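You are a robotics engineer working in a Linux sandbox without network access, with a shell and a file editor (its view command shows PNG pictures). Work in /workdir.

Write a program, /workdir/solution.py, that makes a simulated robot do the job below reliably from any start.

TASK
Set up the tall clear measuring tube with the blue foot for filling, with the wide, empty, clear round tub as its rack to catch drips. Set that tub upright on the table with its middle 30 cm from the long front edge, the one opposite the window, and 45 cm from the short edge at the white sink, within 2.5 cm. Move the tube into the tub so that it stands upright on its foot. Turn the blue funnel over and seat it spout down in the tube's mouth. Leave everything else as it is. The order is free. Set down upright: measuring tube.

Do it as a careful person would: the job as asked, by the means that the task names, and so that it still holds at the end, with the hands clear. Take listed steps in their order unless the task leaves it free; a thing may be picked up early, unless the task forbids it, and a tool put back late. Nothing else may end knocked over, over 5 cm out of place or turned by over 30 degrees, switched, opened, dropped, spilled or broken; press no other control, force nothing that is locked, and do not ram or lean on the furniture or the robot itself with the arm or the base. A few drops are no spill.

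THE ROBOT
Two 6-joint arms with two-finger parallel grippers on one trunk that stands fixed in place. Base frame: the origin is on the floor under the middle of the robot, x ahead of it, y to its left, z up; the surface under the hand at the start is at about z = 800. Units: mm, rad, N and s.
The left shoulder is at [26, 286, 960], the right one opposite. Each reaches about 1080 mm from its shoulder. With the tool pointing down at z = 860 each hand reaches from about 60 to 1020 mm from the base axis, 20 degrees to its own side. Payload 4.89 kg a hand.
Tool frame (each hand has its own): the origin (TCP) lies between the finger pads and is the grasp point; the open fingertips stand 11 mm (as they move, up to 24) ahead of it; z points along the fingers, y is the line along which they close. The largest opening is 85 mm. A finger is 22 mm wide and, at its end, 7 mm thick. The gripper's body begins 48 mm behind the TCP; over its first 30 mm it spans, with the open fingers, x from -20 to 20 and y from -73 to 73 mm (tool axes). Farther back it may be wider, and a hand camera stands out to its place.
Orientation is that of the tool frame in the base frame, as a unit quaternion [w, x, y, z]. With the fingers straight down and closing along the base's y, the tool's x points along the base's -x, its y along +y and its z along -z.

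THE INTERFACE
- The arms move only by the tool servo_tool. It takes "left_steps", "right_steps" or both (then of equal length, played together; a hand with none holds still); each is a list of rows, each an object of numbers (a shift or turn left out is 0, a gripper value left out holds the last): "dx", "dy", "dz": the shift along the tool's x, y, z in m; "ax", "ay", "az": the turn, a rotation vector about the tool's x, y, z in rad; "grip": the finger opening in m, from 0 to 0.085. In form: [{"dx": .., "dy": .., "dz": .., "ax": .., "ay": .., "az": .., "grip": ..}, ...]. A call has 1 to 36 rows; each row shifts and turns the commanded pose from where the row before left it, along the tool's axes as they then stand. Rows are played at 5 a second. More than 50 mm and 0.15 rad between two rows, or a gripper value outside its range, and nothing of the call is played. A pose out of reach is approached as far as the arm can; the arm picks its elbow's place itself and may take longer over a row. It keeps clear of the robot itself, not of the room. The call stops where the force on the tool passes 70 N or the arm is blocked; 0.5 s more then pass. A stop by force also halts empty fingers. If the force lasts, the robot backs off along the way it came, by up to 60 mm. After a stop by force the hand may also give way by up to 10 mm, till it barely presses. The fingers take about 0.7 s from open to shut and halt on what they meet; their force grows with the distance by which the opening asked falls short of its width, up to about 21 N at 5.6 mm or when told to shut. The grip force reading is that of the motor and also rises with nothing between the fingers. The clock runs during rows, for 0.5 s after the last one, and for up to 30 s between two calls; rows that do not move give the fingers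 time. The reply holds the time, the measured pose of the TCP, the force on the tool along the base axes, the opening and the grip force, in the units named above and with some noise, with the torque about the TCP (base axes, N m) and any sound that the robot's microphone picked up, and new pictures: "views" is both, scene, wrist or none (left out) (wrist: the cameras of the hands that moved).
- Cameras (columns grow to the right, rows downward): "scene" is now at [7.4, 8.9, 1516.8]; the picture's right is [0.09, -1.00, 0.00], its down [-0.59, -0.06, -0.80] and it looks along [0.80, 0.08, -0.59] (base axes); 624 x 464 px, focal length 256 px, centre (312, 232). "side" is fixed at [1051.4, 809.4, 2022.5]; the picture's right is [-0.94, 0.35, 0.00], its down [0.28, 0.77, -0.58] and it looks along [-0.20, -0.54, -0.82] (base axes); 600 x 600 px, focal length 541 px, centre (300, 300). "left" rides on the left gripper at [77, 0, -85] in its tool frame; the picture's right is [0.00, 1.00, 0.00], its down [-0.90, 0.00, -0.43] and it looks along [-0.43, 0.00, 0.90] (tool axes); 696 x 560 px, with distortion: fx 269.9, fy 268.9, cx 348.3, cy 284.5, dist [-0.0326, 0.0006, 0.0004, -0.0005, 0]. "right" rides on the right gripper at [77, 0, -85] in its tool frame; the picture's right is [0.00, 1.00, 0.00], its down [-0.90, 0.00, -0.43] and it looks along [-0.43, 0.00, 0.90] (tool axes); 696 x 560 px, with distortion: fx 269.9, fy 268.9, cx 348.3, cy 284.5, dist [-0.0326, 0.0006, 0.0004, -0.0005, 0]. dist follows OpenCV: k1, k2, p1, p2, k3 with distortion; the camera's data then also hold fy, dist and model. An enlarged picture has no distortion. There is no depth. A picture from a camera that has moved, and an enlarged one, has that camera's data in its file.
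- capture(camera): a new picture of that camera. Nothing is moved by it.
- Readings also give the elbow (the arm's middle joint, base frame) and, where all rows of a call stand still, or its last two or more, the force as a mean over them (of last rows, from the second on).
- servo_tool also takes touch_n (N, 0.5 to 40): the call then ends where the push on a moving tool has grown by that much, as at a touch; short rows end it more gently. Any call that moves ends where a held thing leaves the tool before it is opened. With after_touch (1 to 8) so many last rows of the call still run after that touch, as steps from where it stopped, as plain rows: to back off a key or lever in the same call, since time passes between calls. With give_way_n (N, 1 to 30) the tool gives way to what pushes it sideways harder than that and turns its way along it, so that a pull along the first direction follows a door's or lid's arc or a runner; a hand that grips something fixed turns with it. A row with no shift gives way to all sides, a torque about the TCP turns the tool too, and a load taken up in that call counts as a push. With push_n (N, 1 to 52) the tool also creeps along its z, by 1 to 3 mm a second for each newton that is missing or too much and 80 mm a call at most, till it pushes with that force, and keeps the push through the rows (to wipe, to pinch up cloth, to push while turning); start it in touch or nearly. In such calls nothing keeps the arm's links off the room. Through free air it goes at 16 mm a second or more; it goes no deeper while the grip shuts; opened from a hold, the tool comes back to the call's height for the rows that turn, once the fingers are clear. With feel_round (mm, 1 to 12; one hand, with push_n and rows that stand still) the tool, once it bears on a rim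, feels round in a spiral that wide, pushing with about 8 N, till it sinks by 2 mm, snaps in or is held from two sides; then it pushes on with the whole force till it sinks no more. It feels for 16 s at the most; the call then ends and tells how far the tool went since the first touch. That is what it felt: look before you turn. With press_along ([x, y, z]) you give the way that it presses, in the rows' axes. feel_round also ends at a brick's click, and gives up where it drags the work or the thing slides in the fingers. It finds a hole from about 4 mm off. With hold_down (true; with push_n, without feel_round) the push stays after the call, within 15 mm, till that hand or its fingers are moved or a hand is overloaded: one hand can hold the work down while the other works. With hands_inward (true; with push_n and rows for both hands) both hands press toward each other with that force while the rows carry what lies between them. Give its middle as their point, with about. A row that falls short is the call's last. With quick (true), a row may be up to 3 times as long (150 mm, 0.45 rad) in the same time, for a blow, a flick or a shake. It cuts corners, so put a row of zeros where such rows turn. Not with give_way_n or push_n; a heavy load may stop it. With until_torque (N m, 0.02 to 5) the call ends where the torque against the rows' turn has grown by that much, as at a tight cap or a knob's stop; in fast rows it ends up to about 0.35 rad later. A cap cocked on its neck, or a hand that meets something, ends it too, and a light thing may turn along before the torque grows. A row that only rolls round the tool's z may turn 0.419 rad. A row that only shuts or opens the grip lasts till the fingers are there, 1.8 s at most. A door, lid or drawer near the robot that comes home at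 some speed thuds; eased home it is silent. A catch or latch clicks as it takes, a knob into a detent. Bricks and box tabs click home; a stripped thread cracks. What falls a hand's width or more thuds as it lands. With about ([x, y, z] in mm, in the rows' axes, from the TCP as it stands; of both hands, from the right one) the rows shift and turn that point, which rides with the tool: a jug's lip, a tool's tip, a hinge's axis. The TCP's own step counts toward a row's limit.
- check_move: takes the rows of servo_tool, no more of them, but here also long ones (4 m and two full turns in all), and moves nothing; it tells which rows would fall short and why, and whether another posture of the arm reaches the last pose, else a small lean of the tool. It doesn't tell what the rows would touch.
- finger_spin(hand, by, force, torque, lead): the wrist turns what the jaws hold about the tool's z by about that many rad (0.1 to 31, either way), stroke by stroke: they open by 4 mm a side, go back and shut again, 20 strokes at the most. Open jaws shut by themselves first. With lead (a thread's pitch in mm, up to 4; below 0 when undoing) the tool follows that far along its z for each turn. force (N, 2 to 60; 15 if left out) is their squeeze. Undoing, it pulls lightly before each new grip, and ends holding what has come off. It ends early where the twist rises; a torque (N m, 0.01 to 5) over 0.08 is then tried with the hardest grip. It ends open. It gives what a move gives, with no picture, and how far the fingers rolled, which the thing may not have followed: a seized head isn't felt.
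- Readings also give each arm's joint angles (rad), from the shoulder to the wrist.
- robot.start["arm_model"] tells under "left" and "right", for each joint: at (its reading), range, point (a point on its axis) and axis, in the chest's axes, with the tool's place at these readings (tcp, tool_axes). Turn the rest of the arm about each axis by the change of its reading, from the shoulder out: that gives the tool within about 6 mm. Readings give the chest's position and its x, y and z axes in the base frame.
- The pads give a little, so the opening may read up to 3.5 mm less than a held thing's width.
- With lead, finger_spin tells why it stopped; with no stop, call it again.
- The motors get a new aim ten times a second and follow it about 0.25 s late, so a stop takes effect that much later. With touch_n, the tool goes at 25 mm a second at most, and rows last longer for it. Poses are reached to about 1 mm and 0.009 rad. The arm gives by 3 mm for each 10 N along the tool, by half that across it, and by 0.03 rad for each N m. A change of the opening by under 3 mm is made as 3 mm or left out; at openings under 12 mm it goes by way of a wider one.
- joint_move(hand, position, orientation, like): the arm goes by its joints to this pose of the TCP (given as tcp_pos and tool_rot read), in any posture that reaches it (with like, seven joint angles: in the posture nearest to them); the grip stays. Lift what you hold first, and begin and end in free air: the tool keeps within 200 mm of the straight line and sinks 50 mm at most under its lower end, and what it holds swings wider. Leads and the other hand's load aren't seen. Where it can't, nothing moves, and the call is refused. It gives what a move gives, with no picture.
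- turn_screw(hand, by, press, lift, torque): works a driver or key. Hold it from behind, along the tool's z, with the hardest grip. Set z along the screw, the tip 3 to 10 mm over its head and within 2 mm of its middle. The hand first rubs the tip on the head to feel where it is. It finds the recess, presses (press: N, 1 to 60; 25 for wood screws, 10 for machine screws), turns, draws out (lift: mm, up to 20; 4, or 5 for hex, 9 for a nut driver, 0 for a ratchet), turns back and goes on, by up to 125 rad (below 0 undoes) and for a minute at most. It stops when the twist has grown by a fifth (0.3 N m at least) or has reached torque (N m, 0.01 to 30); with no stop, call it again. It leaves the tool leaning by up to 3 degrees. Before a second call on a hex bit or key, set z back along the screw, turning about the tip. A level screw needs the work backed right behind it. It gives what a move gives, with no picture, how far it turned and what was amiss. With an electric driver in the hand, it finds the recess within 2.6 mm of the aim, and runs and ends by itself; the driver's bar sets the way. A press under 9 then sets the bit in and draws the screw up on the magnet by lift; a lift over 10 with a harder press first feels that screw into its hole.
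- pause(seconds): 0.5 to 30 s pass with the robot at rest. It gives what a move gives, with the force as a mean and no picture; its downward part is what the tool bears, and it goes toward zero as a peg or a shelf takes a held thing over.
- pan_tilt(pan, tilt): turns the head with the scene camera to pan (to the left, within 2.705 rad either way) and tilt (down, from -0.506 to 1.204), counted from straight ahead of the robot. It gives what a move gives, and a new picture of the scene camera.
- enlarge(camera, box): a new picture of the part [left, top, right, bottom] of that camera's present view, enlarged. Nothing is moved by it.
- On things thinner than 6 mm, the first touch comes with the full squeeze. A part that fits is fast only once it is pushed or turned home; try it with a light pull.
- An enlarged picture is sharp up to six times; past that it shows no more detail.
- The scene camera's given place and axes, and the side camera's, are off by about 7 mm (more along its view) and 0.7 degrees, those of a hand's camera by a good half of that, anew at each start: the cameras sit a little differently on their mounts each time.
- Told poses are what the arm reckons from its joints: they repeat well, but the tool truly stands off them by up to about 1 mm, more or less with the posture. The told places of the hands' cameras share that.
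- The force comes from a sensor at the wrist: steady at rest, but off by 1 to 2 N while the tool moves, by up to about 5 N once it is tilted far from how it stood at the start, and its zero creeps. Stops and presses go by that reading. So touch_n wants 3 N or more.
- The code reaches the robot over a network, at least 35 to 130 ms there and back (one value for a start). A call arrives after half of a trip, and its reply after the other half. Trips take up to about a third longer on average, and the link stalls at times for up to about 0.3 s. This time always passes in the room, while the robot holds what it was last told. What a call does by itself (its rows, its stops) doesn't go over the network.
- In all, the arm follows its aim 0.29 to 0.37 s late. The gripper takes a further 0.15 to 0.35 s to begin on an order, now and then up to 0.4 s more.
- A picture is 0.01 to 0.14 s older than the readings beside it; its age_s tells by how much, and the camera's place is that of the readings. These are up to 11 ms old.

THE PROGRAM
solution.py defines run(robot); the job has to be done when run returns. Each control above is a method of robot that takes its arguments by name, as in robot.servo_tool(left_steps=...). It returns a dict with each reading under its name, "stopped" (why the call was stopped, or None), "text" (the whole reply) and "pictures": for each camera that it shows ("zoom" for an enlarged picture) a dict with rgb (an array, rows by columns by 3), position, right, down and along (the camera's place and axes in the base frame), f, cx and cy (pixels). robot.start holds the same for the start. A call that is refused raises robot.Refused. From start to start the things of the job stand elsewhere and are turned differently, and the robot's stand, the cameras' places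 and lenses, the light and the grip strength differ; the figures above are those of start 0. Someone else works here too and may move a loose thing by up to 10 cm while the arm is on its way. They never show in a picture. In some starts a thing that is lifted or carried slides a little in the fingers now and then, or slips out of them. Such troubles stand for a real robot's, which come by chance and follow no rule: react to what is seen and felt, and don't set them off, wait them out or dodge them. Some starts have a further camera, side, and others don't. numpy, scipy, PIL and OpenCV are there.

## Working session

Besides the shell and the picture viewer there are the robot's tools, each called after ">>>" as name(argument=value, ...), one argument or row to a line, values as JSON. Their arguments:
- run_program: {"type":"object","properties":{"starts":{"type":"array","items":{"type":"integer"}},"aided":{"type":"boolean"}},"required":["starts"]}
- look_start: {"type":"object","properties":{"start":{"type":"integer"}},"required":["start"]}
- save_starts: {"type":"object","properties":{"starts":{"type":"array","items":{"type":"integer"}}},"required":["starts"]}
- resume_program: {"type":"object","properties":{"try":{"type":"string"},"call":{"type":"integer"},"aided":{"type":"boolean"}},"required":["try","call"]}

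Start 0 reads:
time_s: 0.0
left_tcp_pos: [436.9, 186.1, 1240.4]
left_tool_rot: [-0.001, -0.001, 1.0, 0.001]
left_ft_force: [0.0, 0.0, 0.0]
left_ft_torque: [0.0, 0.0, 0.0]
left_width: 85.2
left_finger_force: 0.0
left_joint angles: [0.25, -0.131, 0.0, 1.44, 1.309, 1.571, 0.251]
left_elbow: [3.8, 427.0, 1381.0]
right_tcp_pos: [435.2, -189.0, 1241.2]
right_tool_rot: [0.001, -0.001, 1.0, 0.001]
right_ft_force: [0.0, 0.0, 0.0]
right_ft_torque: [0.0, 0.0, 0.0]
right_width: 85.2
right_finger_force: 0.0
right_joint angles: [0.243, -0.14, 0.0, 1.447, 1.309, 1.569, 0.241]
right_elbow: [1.0, -426.9, 1381.1]
chest position: [-0.0, 0.0, 960.0]
chest axes: [[1.0, 0.0002, 0.0], [-0.0002, 1.0, 0.0], [0.0, 0.0, 1.0]]
head pan, tilt: [0.094, 0.637]
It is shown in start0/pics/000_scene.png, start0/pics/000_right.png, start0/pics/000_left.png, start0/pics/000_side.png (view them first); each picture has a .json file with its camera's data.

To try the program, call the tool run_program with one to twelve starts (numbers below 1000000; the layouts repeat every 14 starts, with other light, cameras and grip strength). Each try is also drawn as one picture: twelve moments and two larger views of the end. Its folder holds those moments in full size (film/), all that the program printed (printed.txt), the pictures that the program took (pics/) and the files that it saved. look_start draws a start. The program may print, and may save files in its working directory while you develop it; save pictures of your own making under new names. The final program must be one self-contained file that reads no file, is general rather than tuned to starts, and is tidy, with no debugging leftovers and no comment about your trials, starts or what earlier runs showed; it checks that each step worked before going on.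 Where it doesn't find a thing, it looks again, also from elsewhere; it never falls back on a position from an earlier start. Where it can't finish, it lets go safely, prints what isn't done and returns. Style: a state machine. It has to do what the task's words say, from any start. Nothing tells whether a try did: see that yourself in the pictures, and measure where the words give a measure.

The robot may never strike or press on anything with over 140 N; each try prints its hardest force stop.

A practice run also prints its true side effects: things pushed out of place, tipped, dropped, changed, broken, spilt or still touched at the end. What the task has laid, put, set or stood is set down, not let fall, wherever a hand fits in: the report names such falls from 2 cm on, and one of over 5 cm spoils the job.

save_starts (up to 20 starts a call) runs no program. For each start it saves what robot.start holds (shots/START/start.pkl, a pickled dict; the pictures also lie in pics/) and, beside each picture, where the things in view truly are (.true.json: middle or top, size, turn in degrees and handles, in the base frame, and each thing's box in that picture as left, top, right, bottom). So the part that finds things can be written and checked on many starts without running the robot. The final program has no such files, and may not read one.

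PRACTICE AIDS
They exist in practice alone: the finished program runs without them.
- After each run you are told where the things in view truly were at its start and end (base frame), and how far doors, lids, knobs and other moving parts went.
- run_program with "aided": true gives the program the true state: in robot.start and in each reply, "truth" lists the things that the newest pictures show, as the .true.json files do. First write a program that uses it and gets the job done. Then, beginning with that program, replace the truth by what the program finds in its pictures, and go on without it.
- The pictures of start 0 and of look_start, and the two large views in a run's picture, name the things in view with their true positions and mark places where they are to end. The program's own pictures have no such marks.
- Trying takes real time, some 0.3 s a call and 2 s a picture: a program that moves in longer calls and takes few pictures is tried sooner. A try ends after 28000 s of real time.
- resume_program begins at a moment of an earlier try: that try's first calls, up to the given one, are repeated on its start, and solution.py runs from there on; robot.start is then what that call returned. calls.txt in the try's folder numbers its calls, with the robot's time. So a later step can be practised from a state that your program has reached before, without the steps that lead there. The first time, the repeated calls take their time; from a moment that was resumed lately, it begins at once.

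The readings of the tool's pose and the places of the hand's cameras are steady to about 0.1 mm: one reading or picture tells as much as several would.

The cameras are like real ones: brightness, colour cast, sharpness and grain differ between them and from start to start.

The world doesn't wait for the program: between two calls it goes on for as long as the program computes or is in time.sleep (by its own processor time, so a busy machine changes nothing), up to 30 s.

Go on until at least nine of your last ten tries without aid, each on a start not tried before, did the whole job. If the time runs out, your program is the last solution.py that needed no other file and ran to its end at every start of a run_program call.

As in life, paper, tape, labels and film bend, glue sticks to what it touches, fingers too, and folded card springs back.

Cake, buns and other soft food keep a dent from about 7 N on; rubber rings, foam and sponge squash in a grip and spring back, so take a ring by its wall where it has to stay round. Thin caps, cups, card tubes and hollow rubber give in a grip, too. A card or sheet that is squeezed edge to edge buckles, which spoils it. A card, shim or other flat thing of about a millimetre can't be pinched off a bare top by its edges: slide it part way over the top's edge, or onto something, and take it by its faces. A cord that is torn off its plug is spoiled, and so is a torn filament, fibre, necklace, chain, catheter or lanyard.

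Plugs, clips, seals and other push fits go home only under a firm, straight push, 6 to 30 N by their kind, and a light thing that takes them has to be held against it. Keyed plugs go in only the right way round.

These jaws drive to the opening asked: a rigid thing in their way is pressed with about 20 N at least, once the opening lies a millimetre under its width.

```bash
cd /workdir; ls -laR . | head -50; cat start0/pics/*.json; nproc; free -g; python3 -V; pip list 2>/dev/null
```

```text
.:
total 16
drwxr-xr-x  4 agent agent 4096 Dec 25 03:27 .
drwxr-xr-x 22 root  root  4096 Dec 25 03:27 ..
drwxr-xr-x  2 agent agent 4096 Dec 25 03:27 pics
drwxr-xr-x  3 agent agent 4096 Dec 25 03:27 start0

./pics:
total 8
drwxr-xr-x 2 agent agent 4096 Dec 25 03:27 .
drwxr-xr-x 4 agent agent 4096 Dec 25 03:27 ..

./start0:
total 12
drwxr-xr-x 3 agent agent 4096 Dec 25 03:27 .
drwxr-xr-x 4 agent agent 4096 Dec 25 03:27 ..
drwxr-xr-x 2 agent agent 4096 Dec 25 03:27 pics

./start0/pics:
total 2060
drwxr-xr-x 2 agent agent   4096 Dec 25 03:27 .
drwxr-xr-x 3 agent agent   4096 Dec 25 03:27 ..
-rw-r--r-- 1 agent agent    273 Jan  1  1970 000_left.json
-rw-r--r-- 1 agent agent 580860 Jan  1  1970 000_left.png
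-rw-r--r-- 1 agent agent    272 Jan  1  1970 000_right.json
-rw-r--r-- 1 agent agent 510517 Jan  1  1970 000_right.png
-rw-r--r-- 1 agent agent    191 Jan  1  1970 000_scene.json
-rw-r--r-- 1 agent agent 459747 Jan  1  1970 000_scene.png
-rw-r--r-- 1 agent agent    194 Jan  1  1970 000_side.json
-rw-r--r-- 1 agent agent 525757 Jan  1  1970 000_side.png
{"position": [359.5, 185.7, 1323.9], "right": [-0.0025, 1.0, -0.0006], "down": [0.9027, 0.0025, 0.4303], "along": [0.4303, 0.0005, -0.9027], "f": 269.9, "cx": 348.3, "cy": 284.5, "fy": 268.9, "dist": [-0.0326, 0.0006, 0.0004, -0.0005, 0], "model": "radial", "age_s": 0.019}{"position": [358.1, -189.3, 1326.0], "right": [-0.002, 1.0, -0.0004], "down": [0.9016, 0.002, 0.4326], "along": [0.4326, 0.0006, -0.9016], "f": 269.9, "cx": 348.3, "cy": 284.5, "fy": 268.9, "dist": [-0.0326, 0.0006, 0.0004, -0.0005, 0], "model": "radial", "age_s": 0.036}{"position": [7.4, 8.9, 1516.8], "right": [0.0946, -0.9955, 0.0], "down": [-0.5917, -0.0562, -0.8042], "along": [0.8006, 0.076, -0.5943], "f": 256.0, "cx": 312.0, "cy": 232.0, "age_s": 0.027}{"position": [1051.4, 809.4, 2022.5], "right": [-0.9375, 0.348, 0.0], "down": [0.284, 0.7651, -0.578], "along": [-0.2011, -0.5418, -0.8161], "f": 540.7, "cx": 300.0, "cy": 300.0, "age_s": 0.111}2
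               total        used        free      shared  buff/cache   available
Mem:               3           0           3           0           0           3
Swap:              0           0           0
Python 3.13.15
```

View /workdir/start0/pics/000_scene.png

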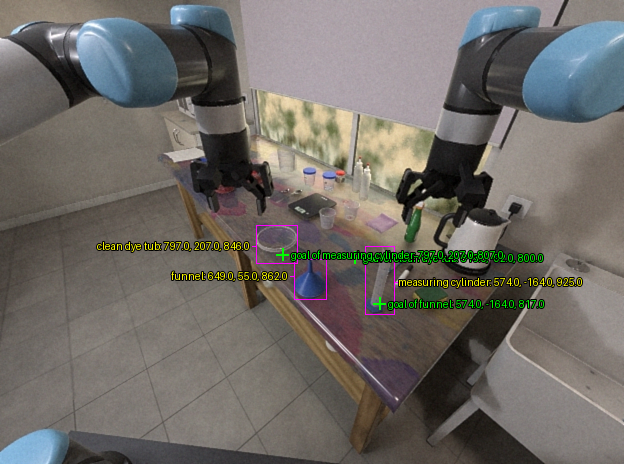

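View /workdir/start0/pics/000_side.png

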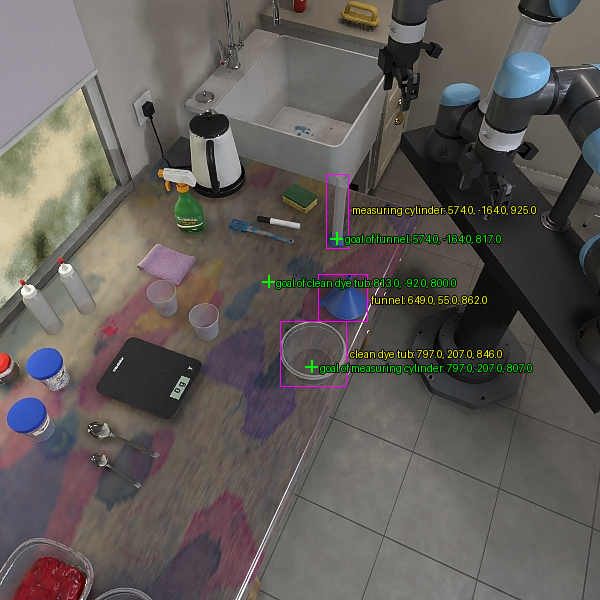

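View /workdir/start0/pics/000_left.png

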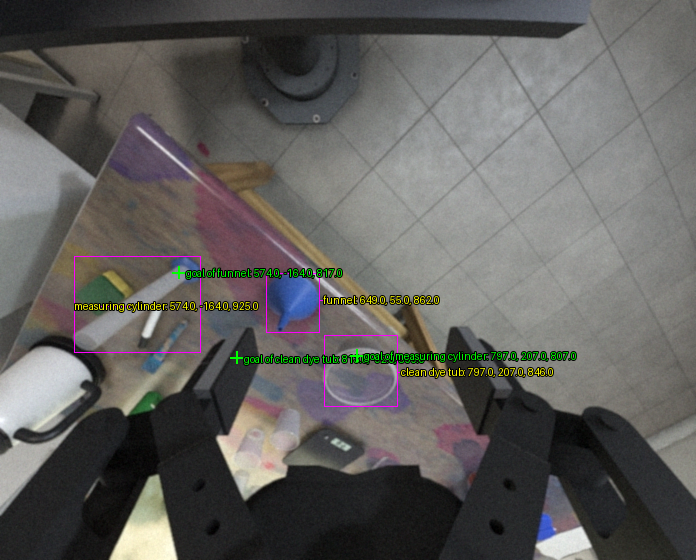

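View /workdir/start0/pics/000_right.png

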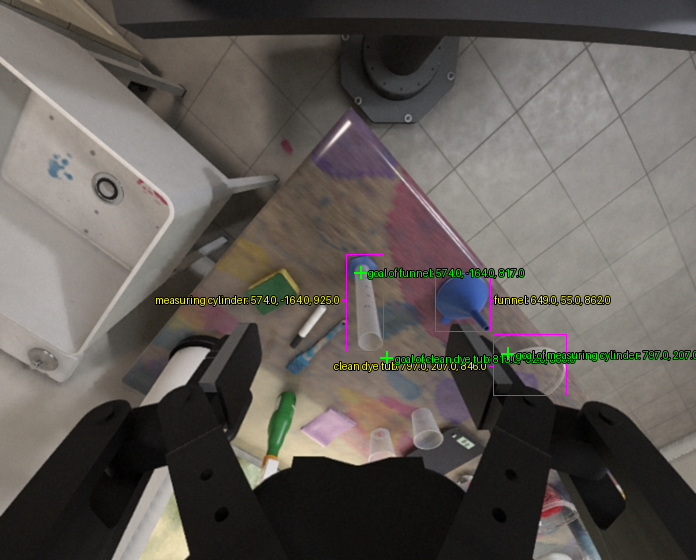

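>>> save_starts(
  starts=[0,1,2,3,4,5,6,7,8,9,10,11,12,13],
)

```text
shots/0: start.pkl, pics/000_scene.true.json, pics/000_right.true.json, pics/000_left.true.json, pics/000_side.true.json
shots/1: start.pkl, pics/000_scene.true.json, pics/000_right.true.json, pics/000_left.true.json, pics/000_side.true.json
shots/2: start.pkl, pics/000_scene.true.json, pics/000_right.true.json, pics/000_left.true.json, pics/000_side.true.json
shots/3: start.pkl, pics/000_scene.true.json, pics/000_right.true.json, pics/000_left.true.json, pics/000_side.true.json
shots/4: start.pkl, pics/000_scene.true.json, pics/000_right.true.json, pics/000_left.true.json, pics/000_side.true.json
shots/5: start.pkl, pics/000_scene.true.json, pics/000_right.true.json, pics/000_left.true.json, pics/000_side.true.json
shots/6: start.pkl, pics/000_scene.true.json, pics/000_right.true.json, pics/000_left.true.json, pics/000_side.true.json
shots/7: start.pkl, pics/000_scene.true.json, pics/000_right.true.json, pics/000_left.true.json, pics/000_side.true.json
shots/8: start.pkl, pics/000_scene.true.json, pics/000_right.true.json, pics/000_left.true.json, pics/000_side.true.json
shots/9: start.pkl, pics/000_scene.true.json, pics/000_right.true.json, pics/000_left.true.json, pics/000_side.true.json
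shots/10: start.pkl, pics/000_scene.true.json, pics/000_right.true.json, pics/000_left.true.json, pics/000_side.true.json
shots/11: start.pkl, pics/000_scene.true.json, pics/000_right.true.json, pics/000_left.true.json, pics/000_side.true.json
shots/12: start.pkl, pics/000_scene.true.json, pics/000_right.true.json, pics/000_left.true.json, pics/000_side.true.json
shots/13: start.pkl, pics/000_scene.true.json, pics/000_right.true.json, pics/000_left.true.json, pics/000_side.true.json
```

```bash
cd /workdir; ls shots/0 shots/0/pics; cat shots/0/pics/000_scene.true.json; echo; cat shots/0/pics/000_side.true.json; python3 -c "
import pickle
d=pickle.load(open('shots/0/start.pkl','rb'))
for k,v in d.items():
    if k=='pictures':
        for c,p in v.items(): print(c,{a:(b if a!='rgb' else b.shape) for a,b in p.items()})
    else: print(k,':',v)
import numpy,scipy,cv2,PIL
print(numpy.__version__,scipy.__version__,cv2.__version__,PIL.__version__)
"; python3 -c "import torch" ; python3 -c "import sklearn"; python3 -c "import matplotlib"; which gcc g++ cc
```

```text
shots/0:
pics
start.pkl

shots/0/pics:
000_left.json
000_left.png
000_left.true.json
000_right.json
000_right.png
000_right.true.json
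000_scene.json
000_scene.png
000_scene.true.json
000_side.json
000_side.png
000_side.true.json
{"time_s": 0.0, "things": [{"name": "clean dye tub", "centre": [797.0, 207.0, 846.0], "size": [147.0, 147.0, 92.0], "yaw": -139.0, "tilt": 0, "foot_top_z": [800.0, 892.0], "box": [256, 225, 297, 263]}, {"name": "mixing area", "top": [1103.0, -127.0, 800.0], "size": [1120.0, 520.0], "yaw": -135.0}, {"name": "measuring cylinder", "centre": [574.0, -164.0, 925.0], "size": [66.0, 57.0, 250.0], "yaw": -106.0, "tilt": 0, "foot_top_z": [800.0, 1050.0], "box": [365, 246, 394, 314]}, {"name": "funnel", "centre": [649.0, 55.0, 862.0], "size": [135.0, 115.0, 125.0], "yaw": -22.0, "tilt": 0, "foot_top_z": [800.0, 925.0], "box": [294, 259, 326, 299]}]}
{"time_s": 0.0, "things": [{"name": "clean dye tub", "centre": [797.0, 207.0, 846.0], "size": [147.0, 147.0, 92.0], "yaw": -139.0, "tilt": 0, "foot_top_z": [800.0, 892.0], "box": [280, 321, 346, 386]}, {"name": "mixing area", "top": [1103.0, -127.0, 800.0], "size": [1120.0, 520.0], "yaw": -135.0}, {"name": "measuring cylinder", "centre": [574.0, -164.0, 925.0], "size": [66.0, 57.0, 250.0], "yaw": -106.0, "tilt": 0, "foot_top_z": [800.0, 1050.0], "box": [326, 174, 348, 248]}, {"name": "funnel", "centre": [649.0, 55.0, 862.0], "size": [135.0, 115.0, 125.0], "yaw": -22.0, "tilt": 0, "foot_top_z": [800.0, 925.0], "box": [318, 274, 367, 321]}]}stopped : None
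text : time_s: 0.0
left_tcp_pos: [436.9, 186.1, 1240.4]
left_tool_rot: [-0.001, -0.001, 1.0, 0.001]
left_ft_force: [0.0, 0.0, 0.0]
left_ft_torque: [0.0, 0.0, 0.0]
left_width: 85.2
left_finger_force: 0.0
left_joint angles: [0.25, -0.131, 0.0, 1.44, 1.309, 1.571, 0.251]
left_elbow: [3.8, 427.0, 1381.0]
right_tcp_pos: [435.2, -189.0, 1241.2]
right_tool_rot: [0.001, -0.001, 1.0, 0.001]
right_ft_force: [0.0, 0.0, 0.0]
right_ft_torque: [0.0, 0.0, 0.0]
right_width: 85.2
right_finger_force: 0.0
right_joint angles: [0.243, -0.14, 0.0, 1.447, 1.309, 1.569, 0.241]
right_elbow: [1.0, -426.9, 1381.1]
chest position: [-0.0, 0.0, 960.0]
chest axes: [[1.0, 0.0002, 0.0], [-0.0002, 1.0, 0.0], [0.0, 0.0, 1.0]]
head pan, tilt: [0.094, 0.637]
time_s : 0.0
left_tcp_pos : [436.9, 186.1, 1240.4]
left_tool_rot : [-0.001, -0.001, 1.0, 0.001]
left_ft_force : [0.0, 0.0, 0.0]
left_ft_torque : [0.0, 0.0, 0.0]
left_width : 85.2
left_finger_force : 0.0
left_joint angles : [0.25, -0.131, 0.0, 1.44, 1.309, 1.571, 0.251]
left_elbow : [3.8, 427.0, 1381.0]
right_tcp_pos : [435.2, -189.0, 1241.2]
right_tool_rot : [0.001, -0.001, 1.0, 0.001]
right_ft_force : [0.0, 0.0, 0.0]
right_ft_torque : [0.0, 0.0, 0.0]
right_width : 85.2
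right_finger_force : 0.0
right_joint angles : [0.243, -0.14, 0.0, 1.447, 1.309, 1.569, 0.241]
right_elbow : [1.0, -426.9, 1381.1]
chest position : [-0.0, 0.0, 960.0]
chest axes : [[1.0, 0.0002, 0.0], [-0.0002, 1.0, 0.0], [0.0, 0.0, 1.0]]
head pan, tilt : [0.094, 0.637]
scene {'position': array([   7.4,    8.9, 1516.8]), 'right': array([ 0.0946, -0.9955,  0.    ]), 'down': array([-0.5917, -0.0562, -0.8042]), 'along': array([ 0.8006,  0.076 , -0.5943]), 'f': 256.0, 'cx': 312.0, 'cy': 232.0, 'age_s': 0.027, 'rgb': (464, 624, 3)}
right {'position': array([ 358.1, -189.3, 1326. ]), 'right': array([-2.e-03,  1.e+00, -4.e-04]), 'down': array([0.9016, 0.002 , 0.4326]), 'along': array([ 4.326e-01,  6.000e-04, -9.016e-01]), 'f': 269.9, 'cx': 348.3, 'cy': 284.5, 'fy': 268.9, 'dist': array([-0.0326,  0.0006,  0.0004, -0.0005,  0.    ]), 'model': 'radial', 'age_s': 0.036, 'rgb': (560, 696, 3)}
left {'position': array([ 359.5,  185.7, 1323.9]), 'right': array([-2.5e-03,  1.0e+00, -6.0e-04]), 'down': array([0.9027, 0.0025, 0.4303]), 'along': array([ 4.303e-01,  5.000e-04, -9.027e-01]), 'f': 269.9, 'cx': 348.3, 'cy': 284.5, 'fy': 268.9, 'dist': array([-0.0326,  0.0006,  0.0004, -0.0005,  0.    ]), 'model': 'radial', 'age_s': 0.019, 'rgb': (560, 696, 3)}
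side {'position': array([1051.4,  809.4, 2022.5]), 'right': array([-0.9375,  0.348 ,  0.    ]), 'down': array([ 0.284 ,  0.7651, -0.578 ]), 'along': array([-0.2011, -0.5418, -0.8161]), 'f': 540.7, 'cx': 300.0, 'cy': 300.0, 'age_s': 0.111, 'rgb': (600, 600, 3)}
arm_model : {'left': {'at': [0.24906, -0.13107, 0.0, 1.44059, 1.3083, 1.57149, 0.25045], 'range': [[-2.96706, 2.96706], [-1.65806, 1.95477], [0.0, 0.0], [0.03491, 2.86234], [-1.15192, 4.76475], [-2.96706, 2.96706], [-3.05433, 3.05433]], 'point': [[60.0, 420.0, 0.0], [26.0, 286.3, 0.0], [26.0, 286.3, 0.0], [4.5, 426.9, 421.4], [371.5, 333.5, 522.6], [340.2, 210.5, 522.6], [437.0, 185.9, 422.4]], 'axis': [[0.0, 0.0, -1.0], [0.2465, 0.9691, 0.0], [0.0, 0.0, 0.0], [0.2465, 0.9691, 0.0], [-0.2465, -0.9691, 0.0], [0.9691, -0.2465, -0.0013], [0.0011, -0.001, 1.0]], 'slides': [False, False, False, False, False, False, False], 'tcp': [436.8, 186.1, 280.4], 'tool_axes': [[-1.0, -0.0014, 0.0011], [-0.0014, 1.0, 0.001], [-0.0011, 0.001, -1.0]]}, 'right': {'at': [0.24243, -0.1398, 0.0, 1.44653, 1.3083, 1.56992, 0.2412], 'range': [[-2.96706, 2.96706], [-1.65806, 1.95477], [0.0, 0.0], [0.03491, 2.86234], [-1.15192, 4.76475], [-2.96706, 2.96706], [-3.05433, 3.05433]], 'point': [[60.0, -420.0, 0.0], [26.9, -286.0, 0.0], [26.9, -286.0, 0.0], [0.8, -427.4, 420.9], [368.2, -336.6, 523.2], [337.7, -213.3, 523.2], [434.9, -189.2, 423.3]], 'axis': [[0.0, 0.0, 1.0], [-0.24, 0.9708, 0.0], [0.0, 0.0, 0.0], [-0.24, 0.9708, 0.0], [0.24, -0.9708, 0.0], [-0.9708, -0.24, -0.0016], [0.0013, 0.0012, -1.0]], 'slides': [False, False, False, False, False, False, False], 'tcp': [435.1, -189.0, 281.3], 'tool_axes': [[-1.0, -0.0011, -0.0013], [-0.0011, 1.0, 0.0012], [0.0013, 0.0012, -1.0]]}}
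2.3.5 1.16.1 4.12.0 12.3.0Traceback (most recent call last):
  File "<string>", line 1, in <module>
    import torch
ModuleNotFoundError: No module named 'torch'
Traceback (most recent call last):
  File "<string>", line 1, in <module>
    import sklearn
ModuleNotFoundError: No module named 'sklearn'
Traceback (most recent call last):
  File "<string>", line 1, in <module>
    import matplotlib
ModuleNotFoundError: No module named 'matplotlib'
which: no gcc in (/usr/local/sbin:/usr/local/bin:/usr/sbin:/usr/bin:/sbin:/bin)
which: no g++ in (/usr/local/sbin:/usr/local/bin:/usr/sbin:/usr/bin:/sbin:/bin)
which: no cc in (/usr/local/sbin:/usr/local/bin:/usr/sbin:/usr/bin:/sbin:/bin)
```

```bash
cd /workdir; mkdir -p dev; cat > dev/summ.py <<'E'
import pickle,json,glob,sys,numpy as np
from PIL import Image
ss=sorted(int(p.split('/')[1]) for p in glob.glob('shots/*'))
if len(sys.argv)>1: ss=[int(a) for a in sys.argv[1:]]
for s in ss:
    d=pickle.load(open(f'shots/{s}/start.pkl','rb'))
    T={}
    for f in glob.glob(f'shots/{s}/pics/*.true.json'):
        for t in json.load(open(f))['things']: T[t['name']]=t
    print(s,list(d['pictures']),d['left_tcp_pos'],d['right_tcp_pos'],d['head pan, tilt'],d['chest position'], d['pictures']['scene']['f'],d['pictures']['left']['f'])
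    for n,t in sorted(T.items()): print('    ',n,t.get('centre',t.get('top')),t['size'],t['yaw'],t.get('tilt'),t.get('foot_top_z'))
E
python3 dev/summ.py
python3 -c "
from PIL import Image
for nm,rng in (('a',range(0,6)),('b',range(6,12)),('c',range(12,14))):
  W=Image.new('RGB',(624*3,464*2))
  for i,s in enumerate(rng): W.paste(Image.open(f'shots/{s}/pics/000_scene.png'),(624*(i%3),464*(i//3)))
  W.save(f'dev/sc_{nm}.png')
"
```

```text
0 ['scene', 'right', 'left', 'side'] [436.9, 186.1, 1240.4] [435.2, -189.0, 1241.2] [0.094, 0.637] [-0.0, 0.0, 960.0] 256.0 269.9
     clean dye tub [797.0, 207.0, 846.0] [147.0, 147.0, 92.0] -139.0 0 [800.0, 892.0]
     funnel [649.0, 55.0, 862.0] [135.0, 115.0, 125.0] -22.0 0 [800.0, 925.0]
     measuring cylinder [574.0, -164.0, 925.0] [66.0, 57.0, 250.0] -106.0 0 [800.0, 1050.0]
     mixing area [1103.0, -127.0, 800.0] [1120.0, 520.0] -135.0 None None
1 ['scene', 'right', 'left', 'side'] [449.2, 151.2, 1240.9] [346.6, -174.1, 1318.5] [-0.145, 0.738] [-0.1, -0.0, 960.1] 258.8 269.9
     clean dye tub [833.0, 187.0, 846.0] [147.0, 147.0, 92.0] 138.0 0 [800.0, 892.0]
     funnel [682.0, 53.0, 862.0] [135.0, 115.0, 125.0] 40.0 0 [800.0, 925.0]
     measuring cylinder [519.0, -122.0, 925.0] [66.0, 57.0, 250.0] 46.0 0 [800.0, 1050.0]
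     mixing area [1103.0, -127.0, 800.0] [1120.0, 520.0] -135.0 None None
2 ['scene', 'right', 'left', 'side'] [336.2, 193.8, 1309.0] [446.8, -159.5, 1241.2] [-0.182, 0.878] [0.1, 0.1, 960.2] 246.1 269.9
     clean dye tub [1016.0, 296.0, 846.0] [147.0, 147.0, 92.0] -129.0 0 [800.0, 892.0]
     funnel [662.0, 35.0, 862.0] [135.0, 115.0, 125.0] -176.0 0 [800.0, 925.0]
     measuring cylinder [441.0, -192.0, 925.0] [66.0, 57.0, 250.0] 26.0 0 [800.0, 1050.0]
     mixing area [1103.0, -127.0, 800.0] [1120.0, 520.0] -135.0 None None
3 ['scene', 'right', 'left', 'side'] [418.9, 223.3, 1283.8] [373.9, -104.2, 1274.2] [-0.079, 0.831] [0.2, -0.1, 960.0] 302.3 269.9
     clean dye tub [968.0, 381.0, 846.0] [147.0, 147.0, 92.0] 16.0 0 [800.0, 892.0]
     funnel [677.0, 47.0, 862.0] [135.0, 115.0, 125.0] 39.0 0 [800.0, 925.0]
     measuring cylinder [444.0, -198.0, 925.0] [66.0, 57.0, 250.0] 159.0 0 [800.0, 1050.0]
     mixing area [1068.0, -163.0, 800.0] [1120.0, 520.0] -135.0 None None
4 ['scene', 'right', 'left', 'side'] [343.6, 181.0, 1303.9] [353.7, -158.8, 1325.3] [-0.147, 0.904] [-0.2, 0.1, 959.8] 237.7 269.9
     clean dye tub [840.0, 289.0, 846.0] [147.0, 147.0, 92.0] -48.0 0 [800.0, 892.0]
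     funnel [726.0, 95.0, 862.0] [135.0, 115.0, 125.0] 102.0 0 [800.0, 925.0]
     measuring cylinder [386.0, -188.0, 925.0] [66.0, 57.0, 250.0] 3.0 0 [800.0, 1050.0]
     mixing area [1068.0, -162.0, 800.0] [1120.0, 520.0] -135.0 None None
5 ['scene', 'right', 'left', 'side'] [352.8, 161.3, 1285.0] [495.2, -261.9, 1240.6] [0.065, 0.623] [0.0, 0.0, 960.0] 315.0 269.9
     clean dye tub [917.0, 293.0, 846.0] [147.0, 147.0, 92.0] 148.0 0 [800.0, 892.0]
     funnel [688.0, 56.0, 862.0] [135.0, 115.0, 125.0] 101.0 0 [800.0, 925.0]
     measuring cylinder [533.0, -256.0, 925.0] [66.0, 57.0, 250.0] -6.0 0 [800.0, 1050.0]
     mixing area [1068.0, -163.0, 800.0] [1120.0, 520.0] -135.0 None None
6 ['scene', 'right', 'left', 'side'] [360.2, 145.4, 1276.3] [373.0, -106.7, 1240.6] [0.154, 0.768] [-0.2, -0.0, 959.9] 265.3 269.9
     clean dye tub [929.0, 252.0, 846.0] [147.0, 147.0, 92.0] -110.0 0 [800.0, 892.0]
     funnel [682.0, 191.0, 862.0] [135.0, 115.0, 125.0] -133.0 0 [800.0, 925.0]
     measuring cylinder [479.0, -210.0, 925.0] [66.0, 57.0, 250.0] 54.0 0 [800.0, 1050.0]
     mixing area [1068.0, -92.0, 800.0] [1120.0, 520.0] -135.0 None None
7 ['scene', 'right', 'left', 'side'] [364.8, 629.0, 1241.5] [362.8, -137.1, 1306.8] [-0.059, 0.768] [0.2, -0.1, 960.1] 298.0 269.9
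     clean dye tub [1079.0, 290.0, 846.0] [147.0, 147.0, 92.0] 32.0 0 [800.0, 892.0]
     funnel [916.0, 151.0, 862.0] [135.0, 115.0, 125.0] -141.0 0 [800.0, 925.0]
     measuring cylinder [568.0, -245.0, 925.0] [66.0, 57.0, 250.0] 159.0 0 [800.0, 1050.0]
     mixing area [1174.0, -127.0, 800.0] [1120.0, 520.0] -135.0 None None
8 ['scene', 'right', 'left', 'side'] [432.4, 194.3, 1261.5] [359.8, -145.6, 1309.9] [-0.056, 0.764] [0.0, 0.1, 959.7] 254.4 269.9
     clean dye tub [996.0, 282.0, 846.0] [147.0, 147.0, 92.0] -165.0 0 [800.0, 892.0]
     funnel [627.0, 60.0, 862.0] [135.0, 115.0, 125.0] -66.0 0 [800.0, 925.0]
     measuring cylinder [575.0, -104.0, 925.0] [66.0, 57.0, 250.0] 51.0 0 [800.0, 1050.0]
     mixing area [1068.0, -162.0, 800.0] [1120.0, 520.0] -135.0 None None
9 ['scene', 'right', 'left', 'side'] [347.1, 173.1, 1308.9] [439.2, -178.8, 1240.5] [-0.11, 0.824] [-0.1, -0.1, 959.9] 233.4 269.9
     clean dye tub [870.0, 330.0, 846.0] [147.0, 147.0, 92.0] -162.0 0 [800.0, 892.0]
     funnel [660.0, 167.0, 862.0] [135.0, 115.0, 125.0] -120.0 0 [800.0, 925.0]
     measuring cylinder [555.0, -203.0, 925.0] [66.0, 57.0, 250.0] -139.0 0 [800.0, 1050.0]
     mixing area [1068.0, -92.0, 800.0] [1120.0, 520.0] -135.0 None None
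10 ['scene', 'right', 'left', 'side'] [438.1, 182.5, 1240.9] [341.4, -184.1, 1321.6] [0.122, 0.913] [-0.0, -0.0, 960.1] 280.5 269.9
     clean dye tub [779.0, -8.0, 846.0] [147.0, 147.0, 92.0] 4.0 0 [800.0, 892.0]
     funnel [590.0, 85.0, 862.0] [135.0, 115.0, 125.0] 56.0 0 [800.0, 925.0]
     measuring cylinder [542.0, -109.0, 925.0] [66.0, 57.0, 250.0] -38.0 0 [800.0, 1050.0]
     mixing area [1032.0, -127.0, 800.0] [1120.0, 520.0] -135.0 None None
11 ['scene', 'right', 'left', 'side'] [372.8, 293.0, 1330.4] [377.0, -92.0, 1279.6] [0.087, 0.614] [0.0, 0.1, 959.9] 271.7 269.9
     clean dye tub [1067.0, 418.0, 846.0] [147.0, 147.0, 92.0] 69.0 0 [800.0, 892.0]
     funnel [823.0, 235.0, 862.0] [135.0, 115.0, 125.0] -41.0 0 [800.0, 925.0]
     measuring cylinder [675.0, 6.0, 925.0] [66.0, 57.0, 250.0] -171.0 0 [800.0, 1050.0]
     mixing area [1138.0, -92.0, 800.0] [1120.0, 520.0] -135.0 None None
12 ['scene', 'right', 'left', 'side'] [434.7, 190.5, 1241.0] [354.0, -159.8, 1277.5] [-0.086, 0.679] [0.2, -0.1, 960.0] 310.1 269.9
     clean dye tub [1018.0, 318.0, 846.0] [147.0, 147.0, 92.0] -75.0 0 [800.0, 892.0]
     funnel [744.0, 164.0, 862.0] [135.0, 115.0, 125.0] -147.0 0 [800.0, 925.0]
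     measuring cylinder [511.0, -239.0, 925.0] [66.0, 57.0, 250.0] -158.0 0 [800.0, 1050.0]
     mixing area [1103.0, -127.0, 800.0] [1120.0, 520.0] -135.0 None None
13 ['scene', 'right', 'left', 'side'] [339.9, 187.4, 1341.9] [376.8, -92.3, 1297.0] [0.031, 0.74] [0.1, 0.1, 959.9] 275.6 269.9
     clean dye tub [938.0, 337.0, 846.0] [147.0, 147.0, 92.0] -150.0 0 [800.0, 892.0]
     funnel [648.0, 84.0, 862.0] [135.0, 115.0, 125.0] 87.0 0 [800.0, 925.0]
     measuring cylinder [476.0, -161.0, 925.0] [66.0, 57.0, 250.0] -101.0 0 [800.0, 1050.0]
     mixing area [1032.0, -127.0, 800.0] [1120.0, 520.0] -135.0 None None
```

View /workdir/dev/sc_a.png

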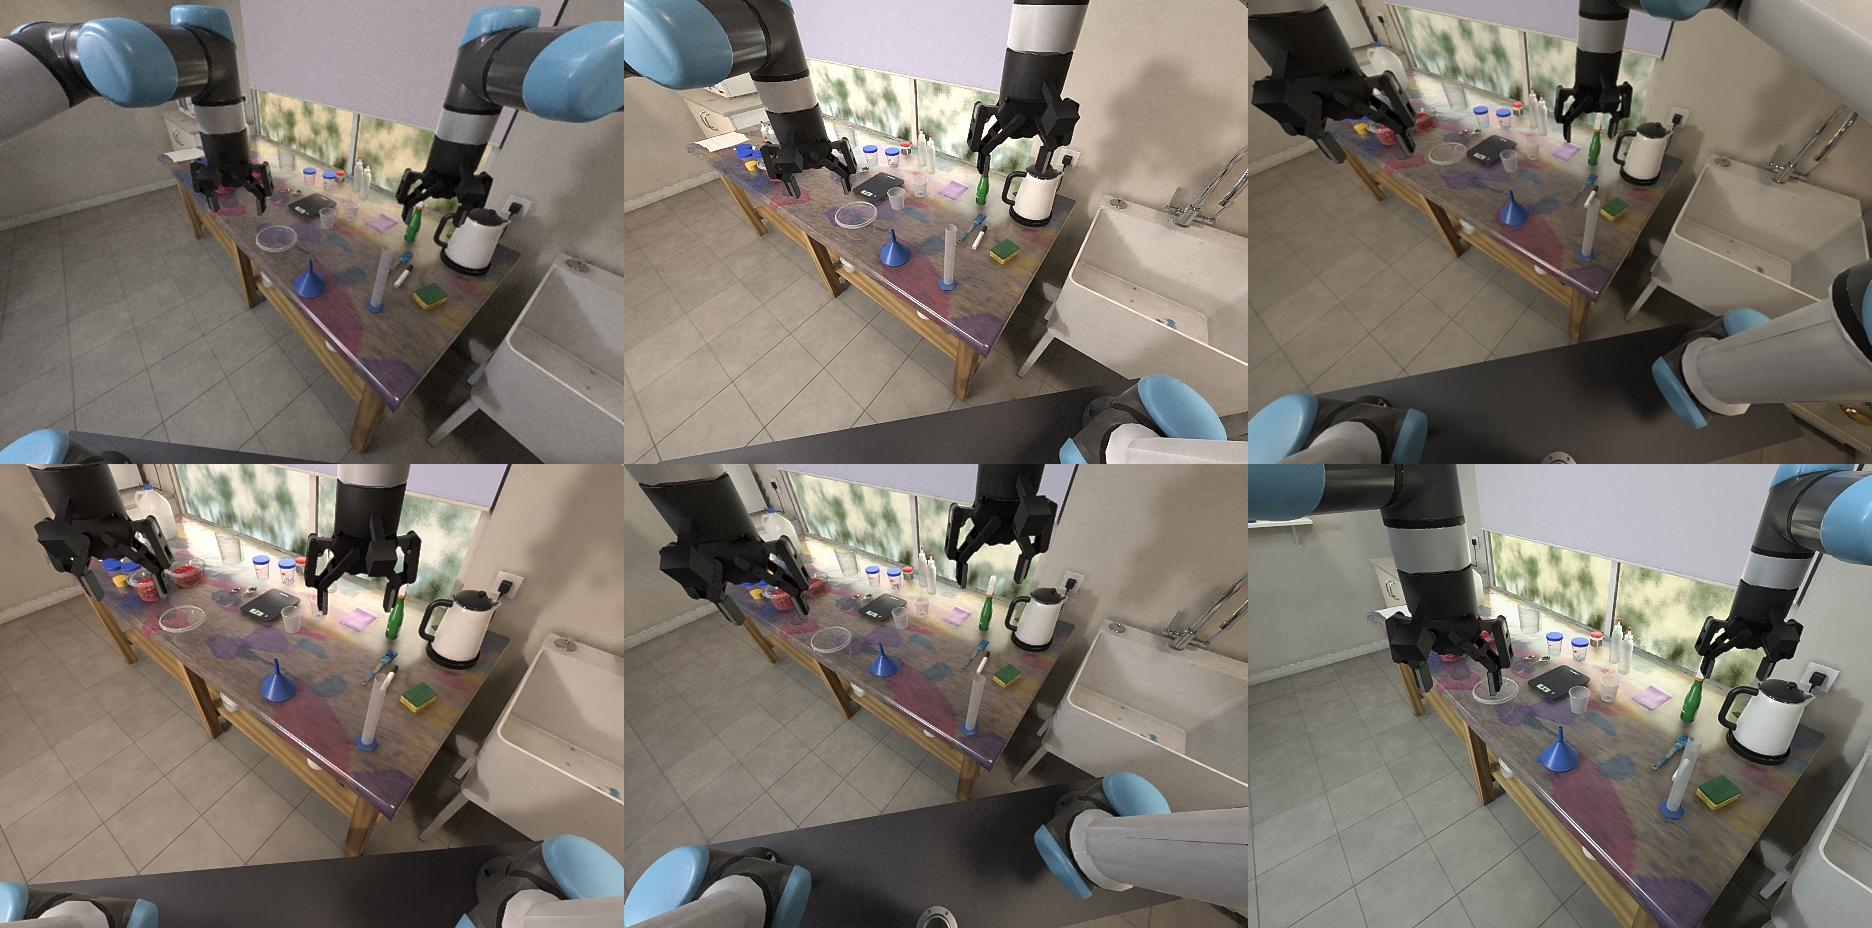

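View /workdir/dev/sc_b.png

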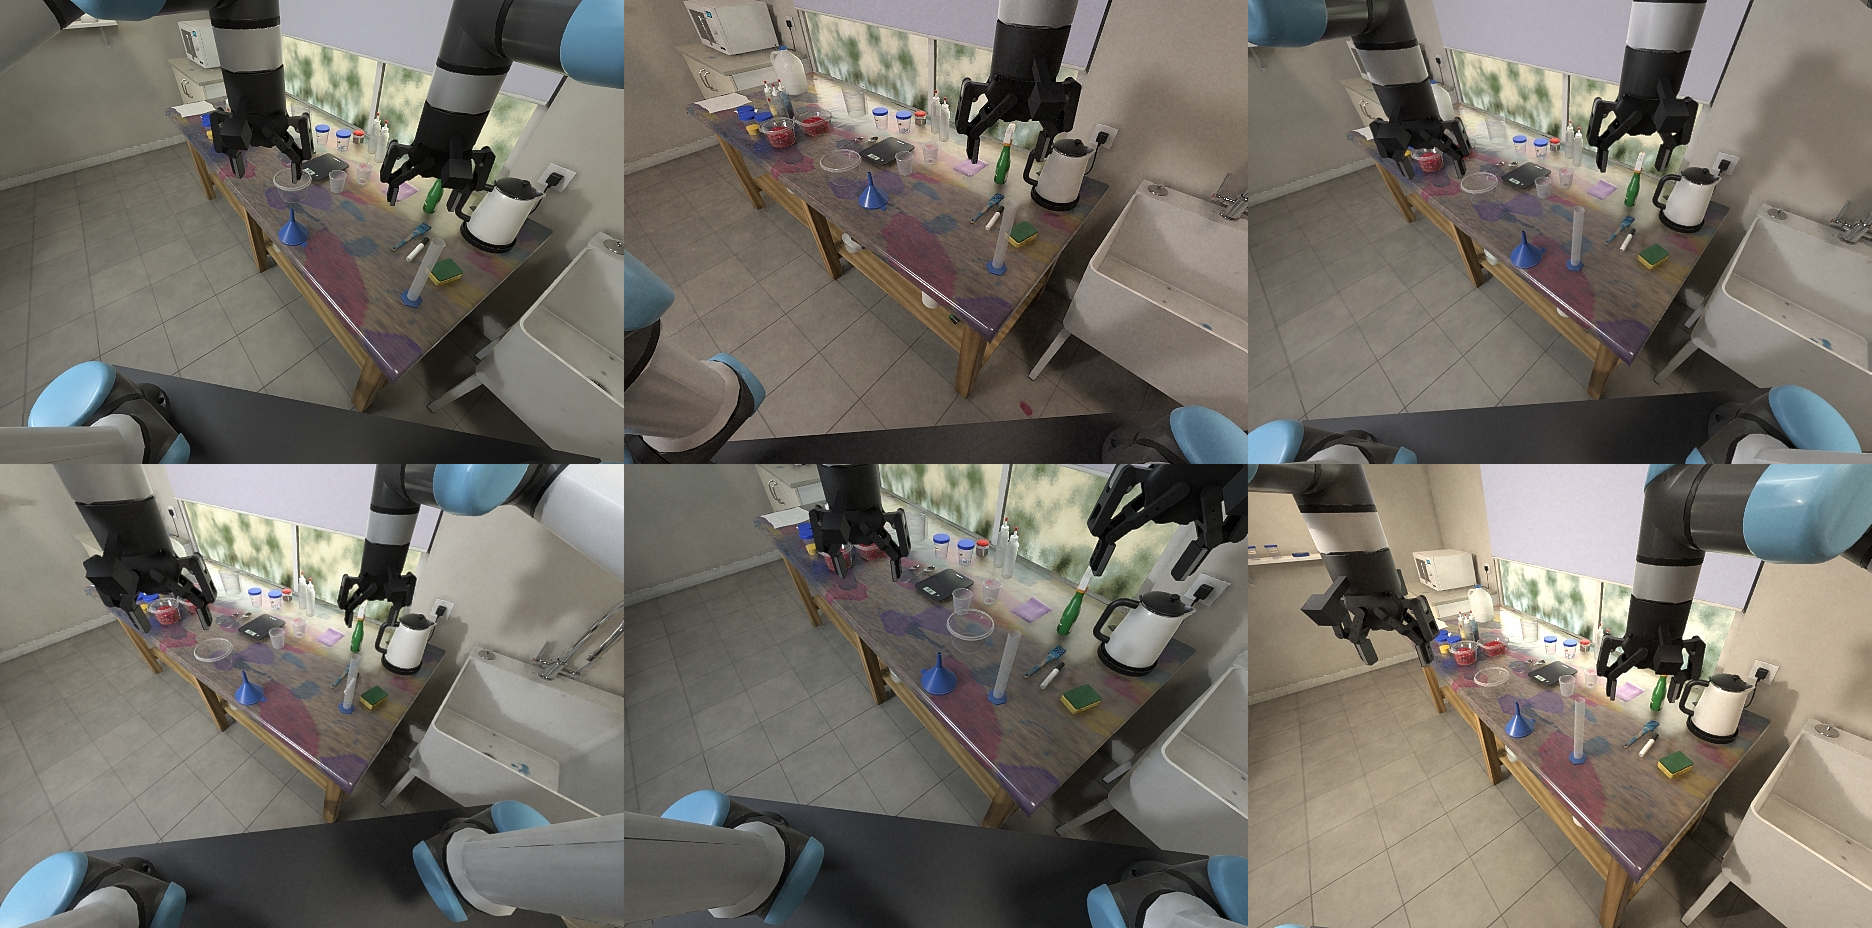

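```bash
cd /workdir; python3 -c "
from PIL import Image
W=Image.new('RGB',(600*3,600*2))
for i,s in enumerate([1,2,4,7,10,11]): W.paste(Image.open(f'shots/{s}/pics/000_side.png'),(600*(i%3),600*(i//3)))
W.save(f'dev/side.png')
"
cat > solution.py <<'E'
import numpy as np
def run(robot):
    s=robot.start
    T={t['name']:t for t in s['truth']} if isinstance(s['truth'],list) else s['truth']
    print(s['truth'])
    def proj(p,X):
        d=np.array(X)-p['position']; z=d@p['along']
        return p['cx']+p['f']*(d@p['right'])/z, p['cy']+p['f']*(d@p['down'])/z, z
    for cam in ('scene','side','right'):
        p=s['pictures'][cam]
        for n in ('clean dye tub','funnel','measuring cylinder'):
            u,v,z=proj(p,T[n]['centre'])
            h=p['f']*160/z
            r=robot.enlarge(camera=cam,box=[int(u-h),int(v-h),int(u+h),int(v+h)])
            z=r['pictures']['zoom']
            print(cam,n,{a:(b if a!='rgb' else b.shape) for a,b in z.items()}, r['text'][:300])
E
```

```text
(no output)
```

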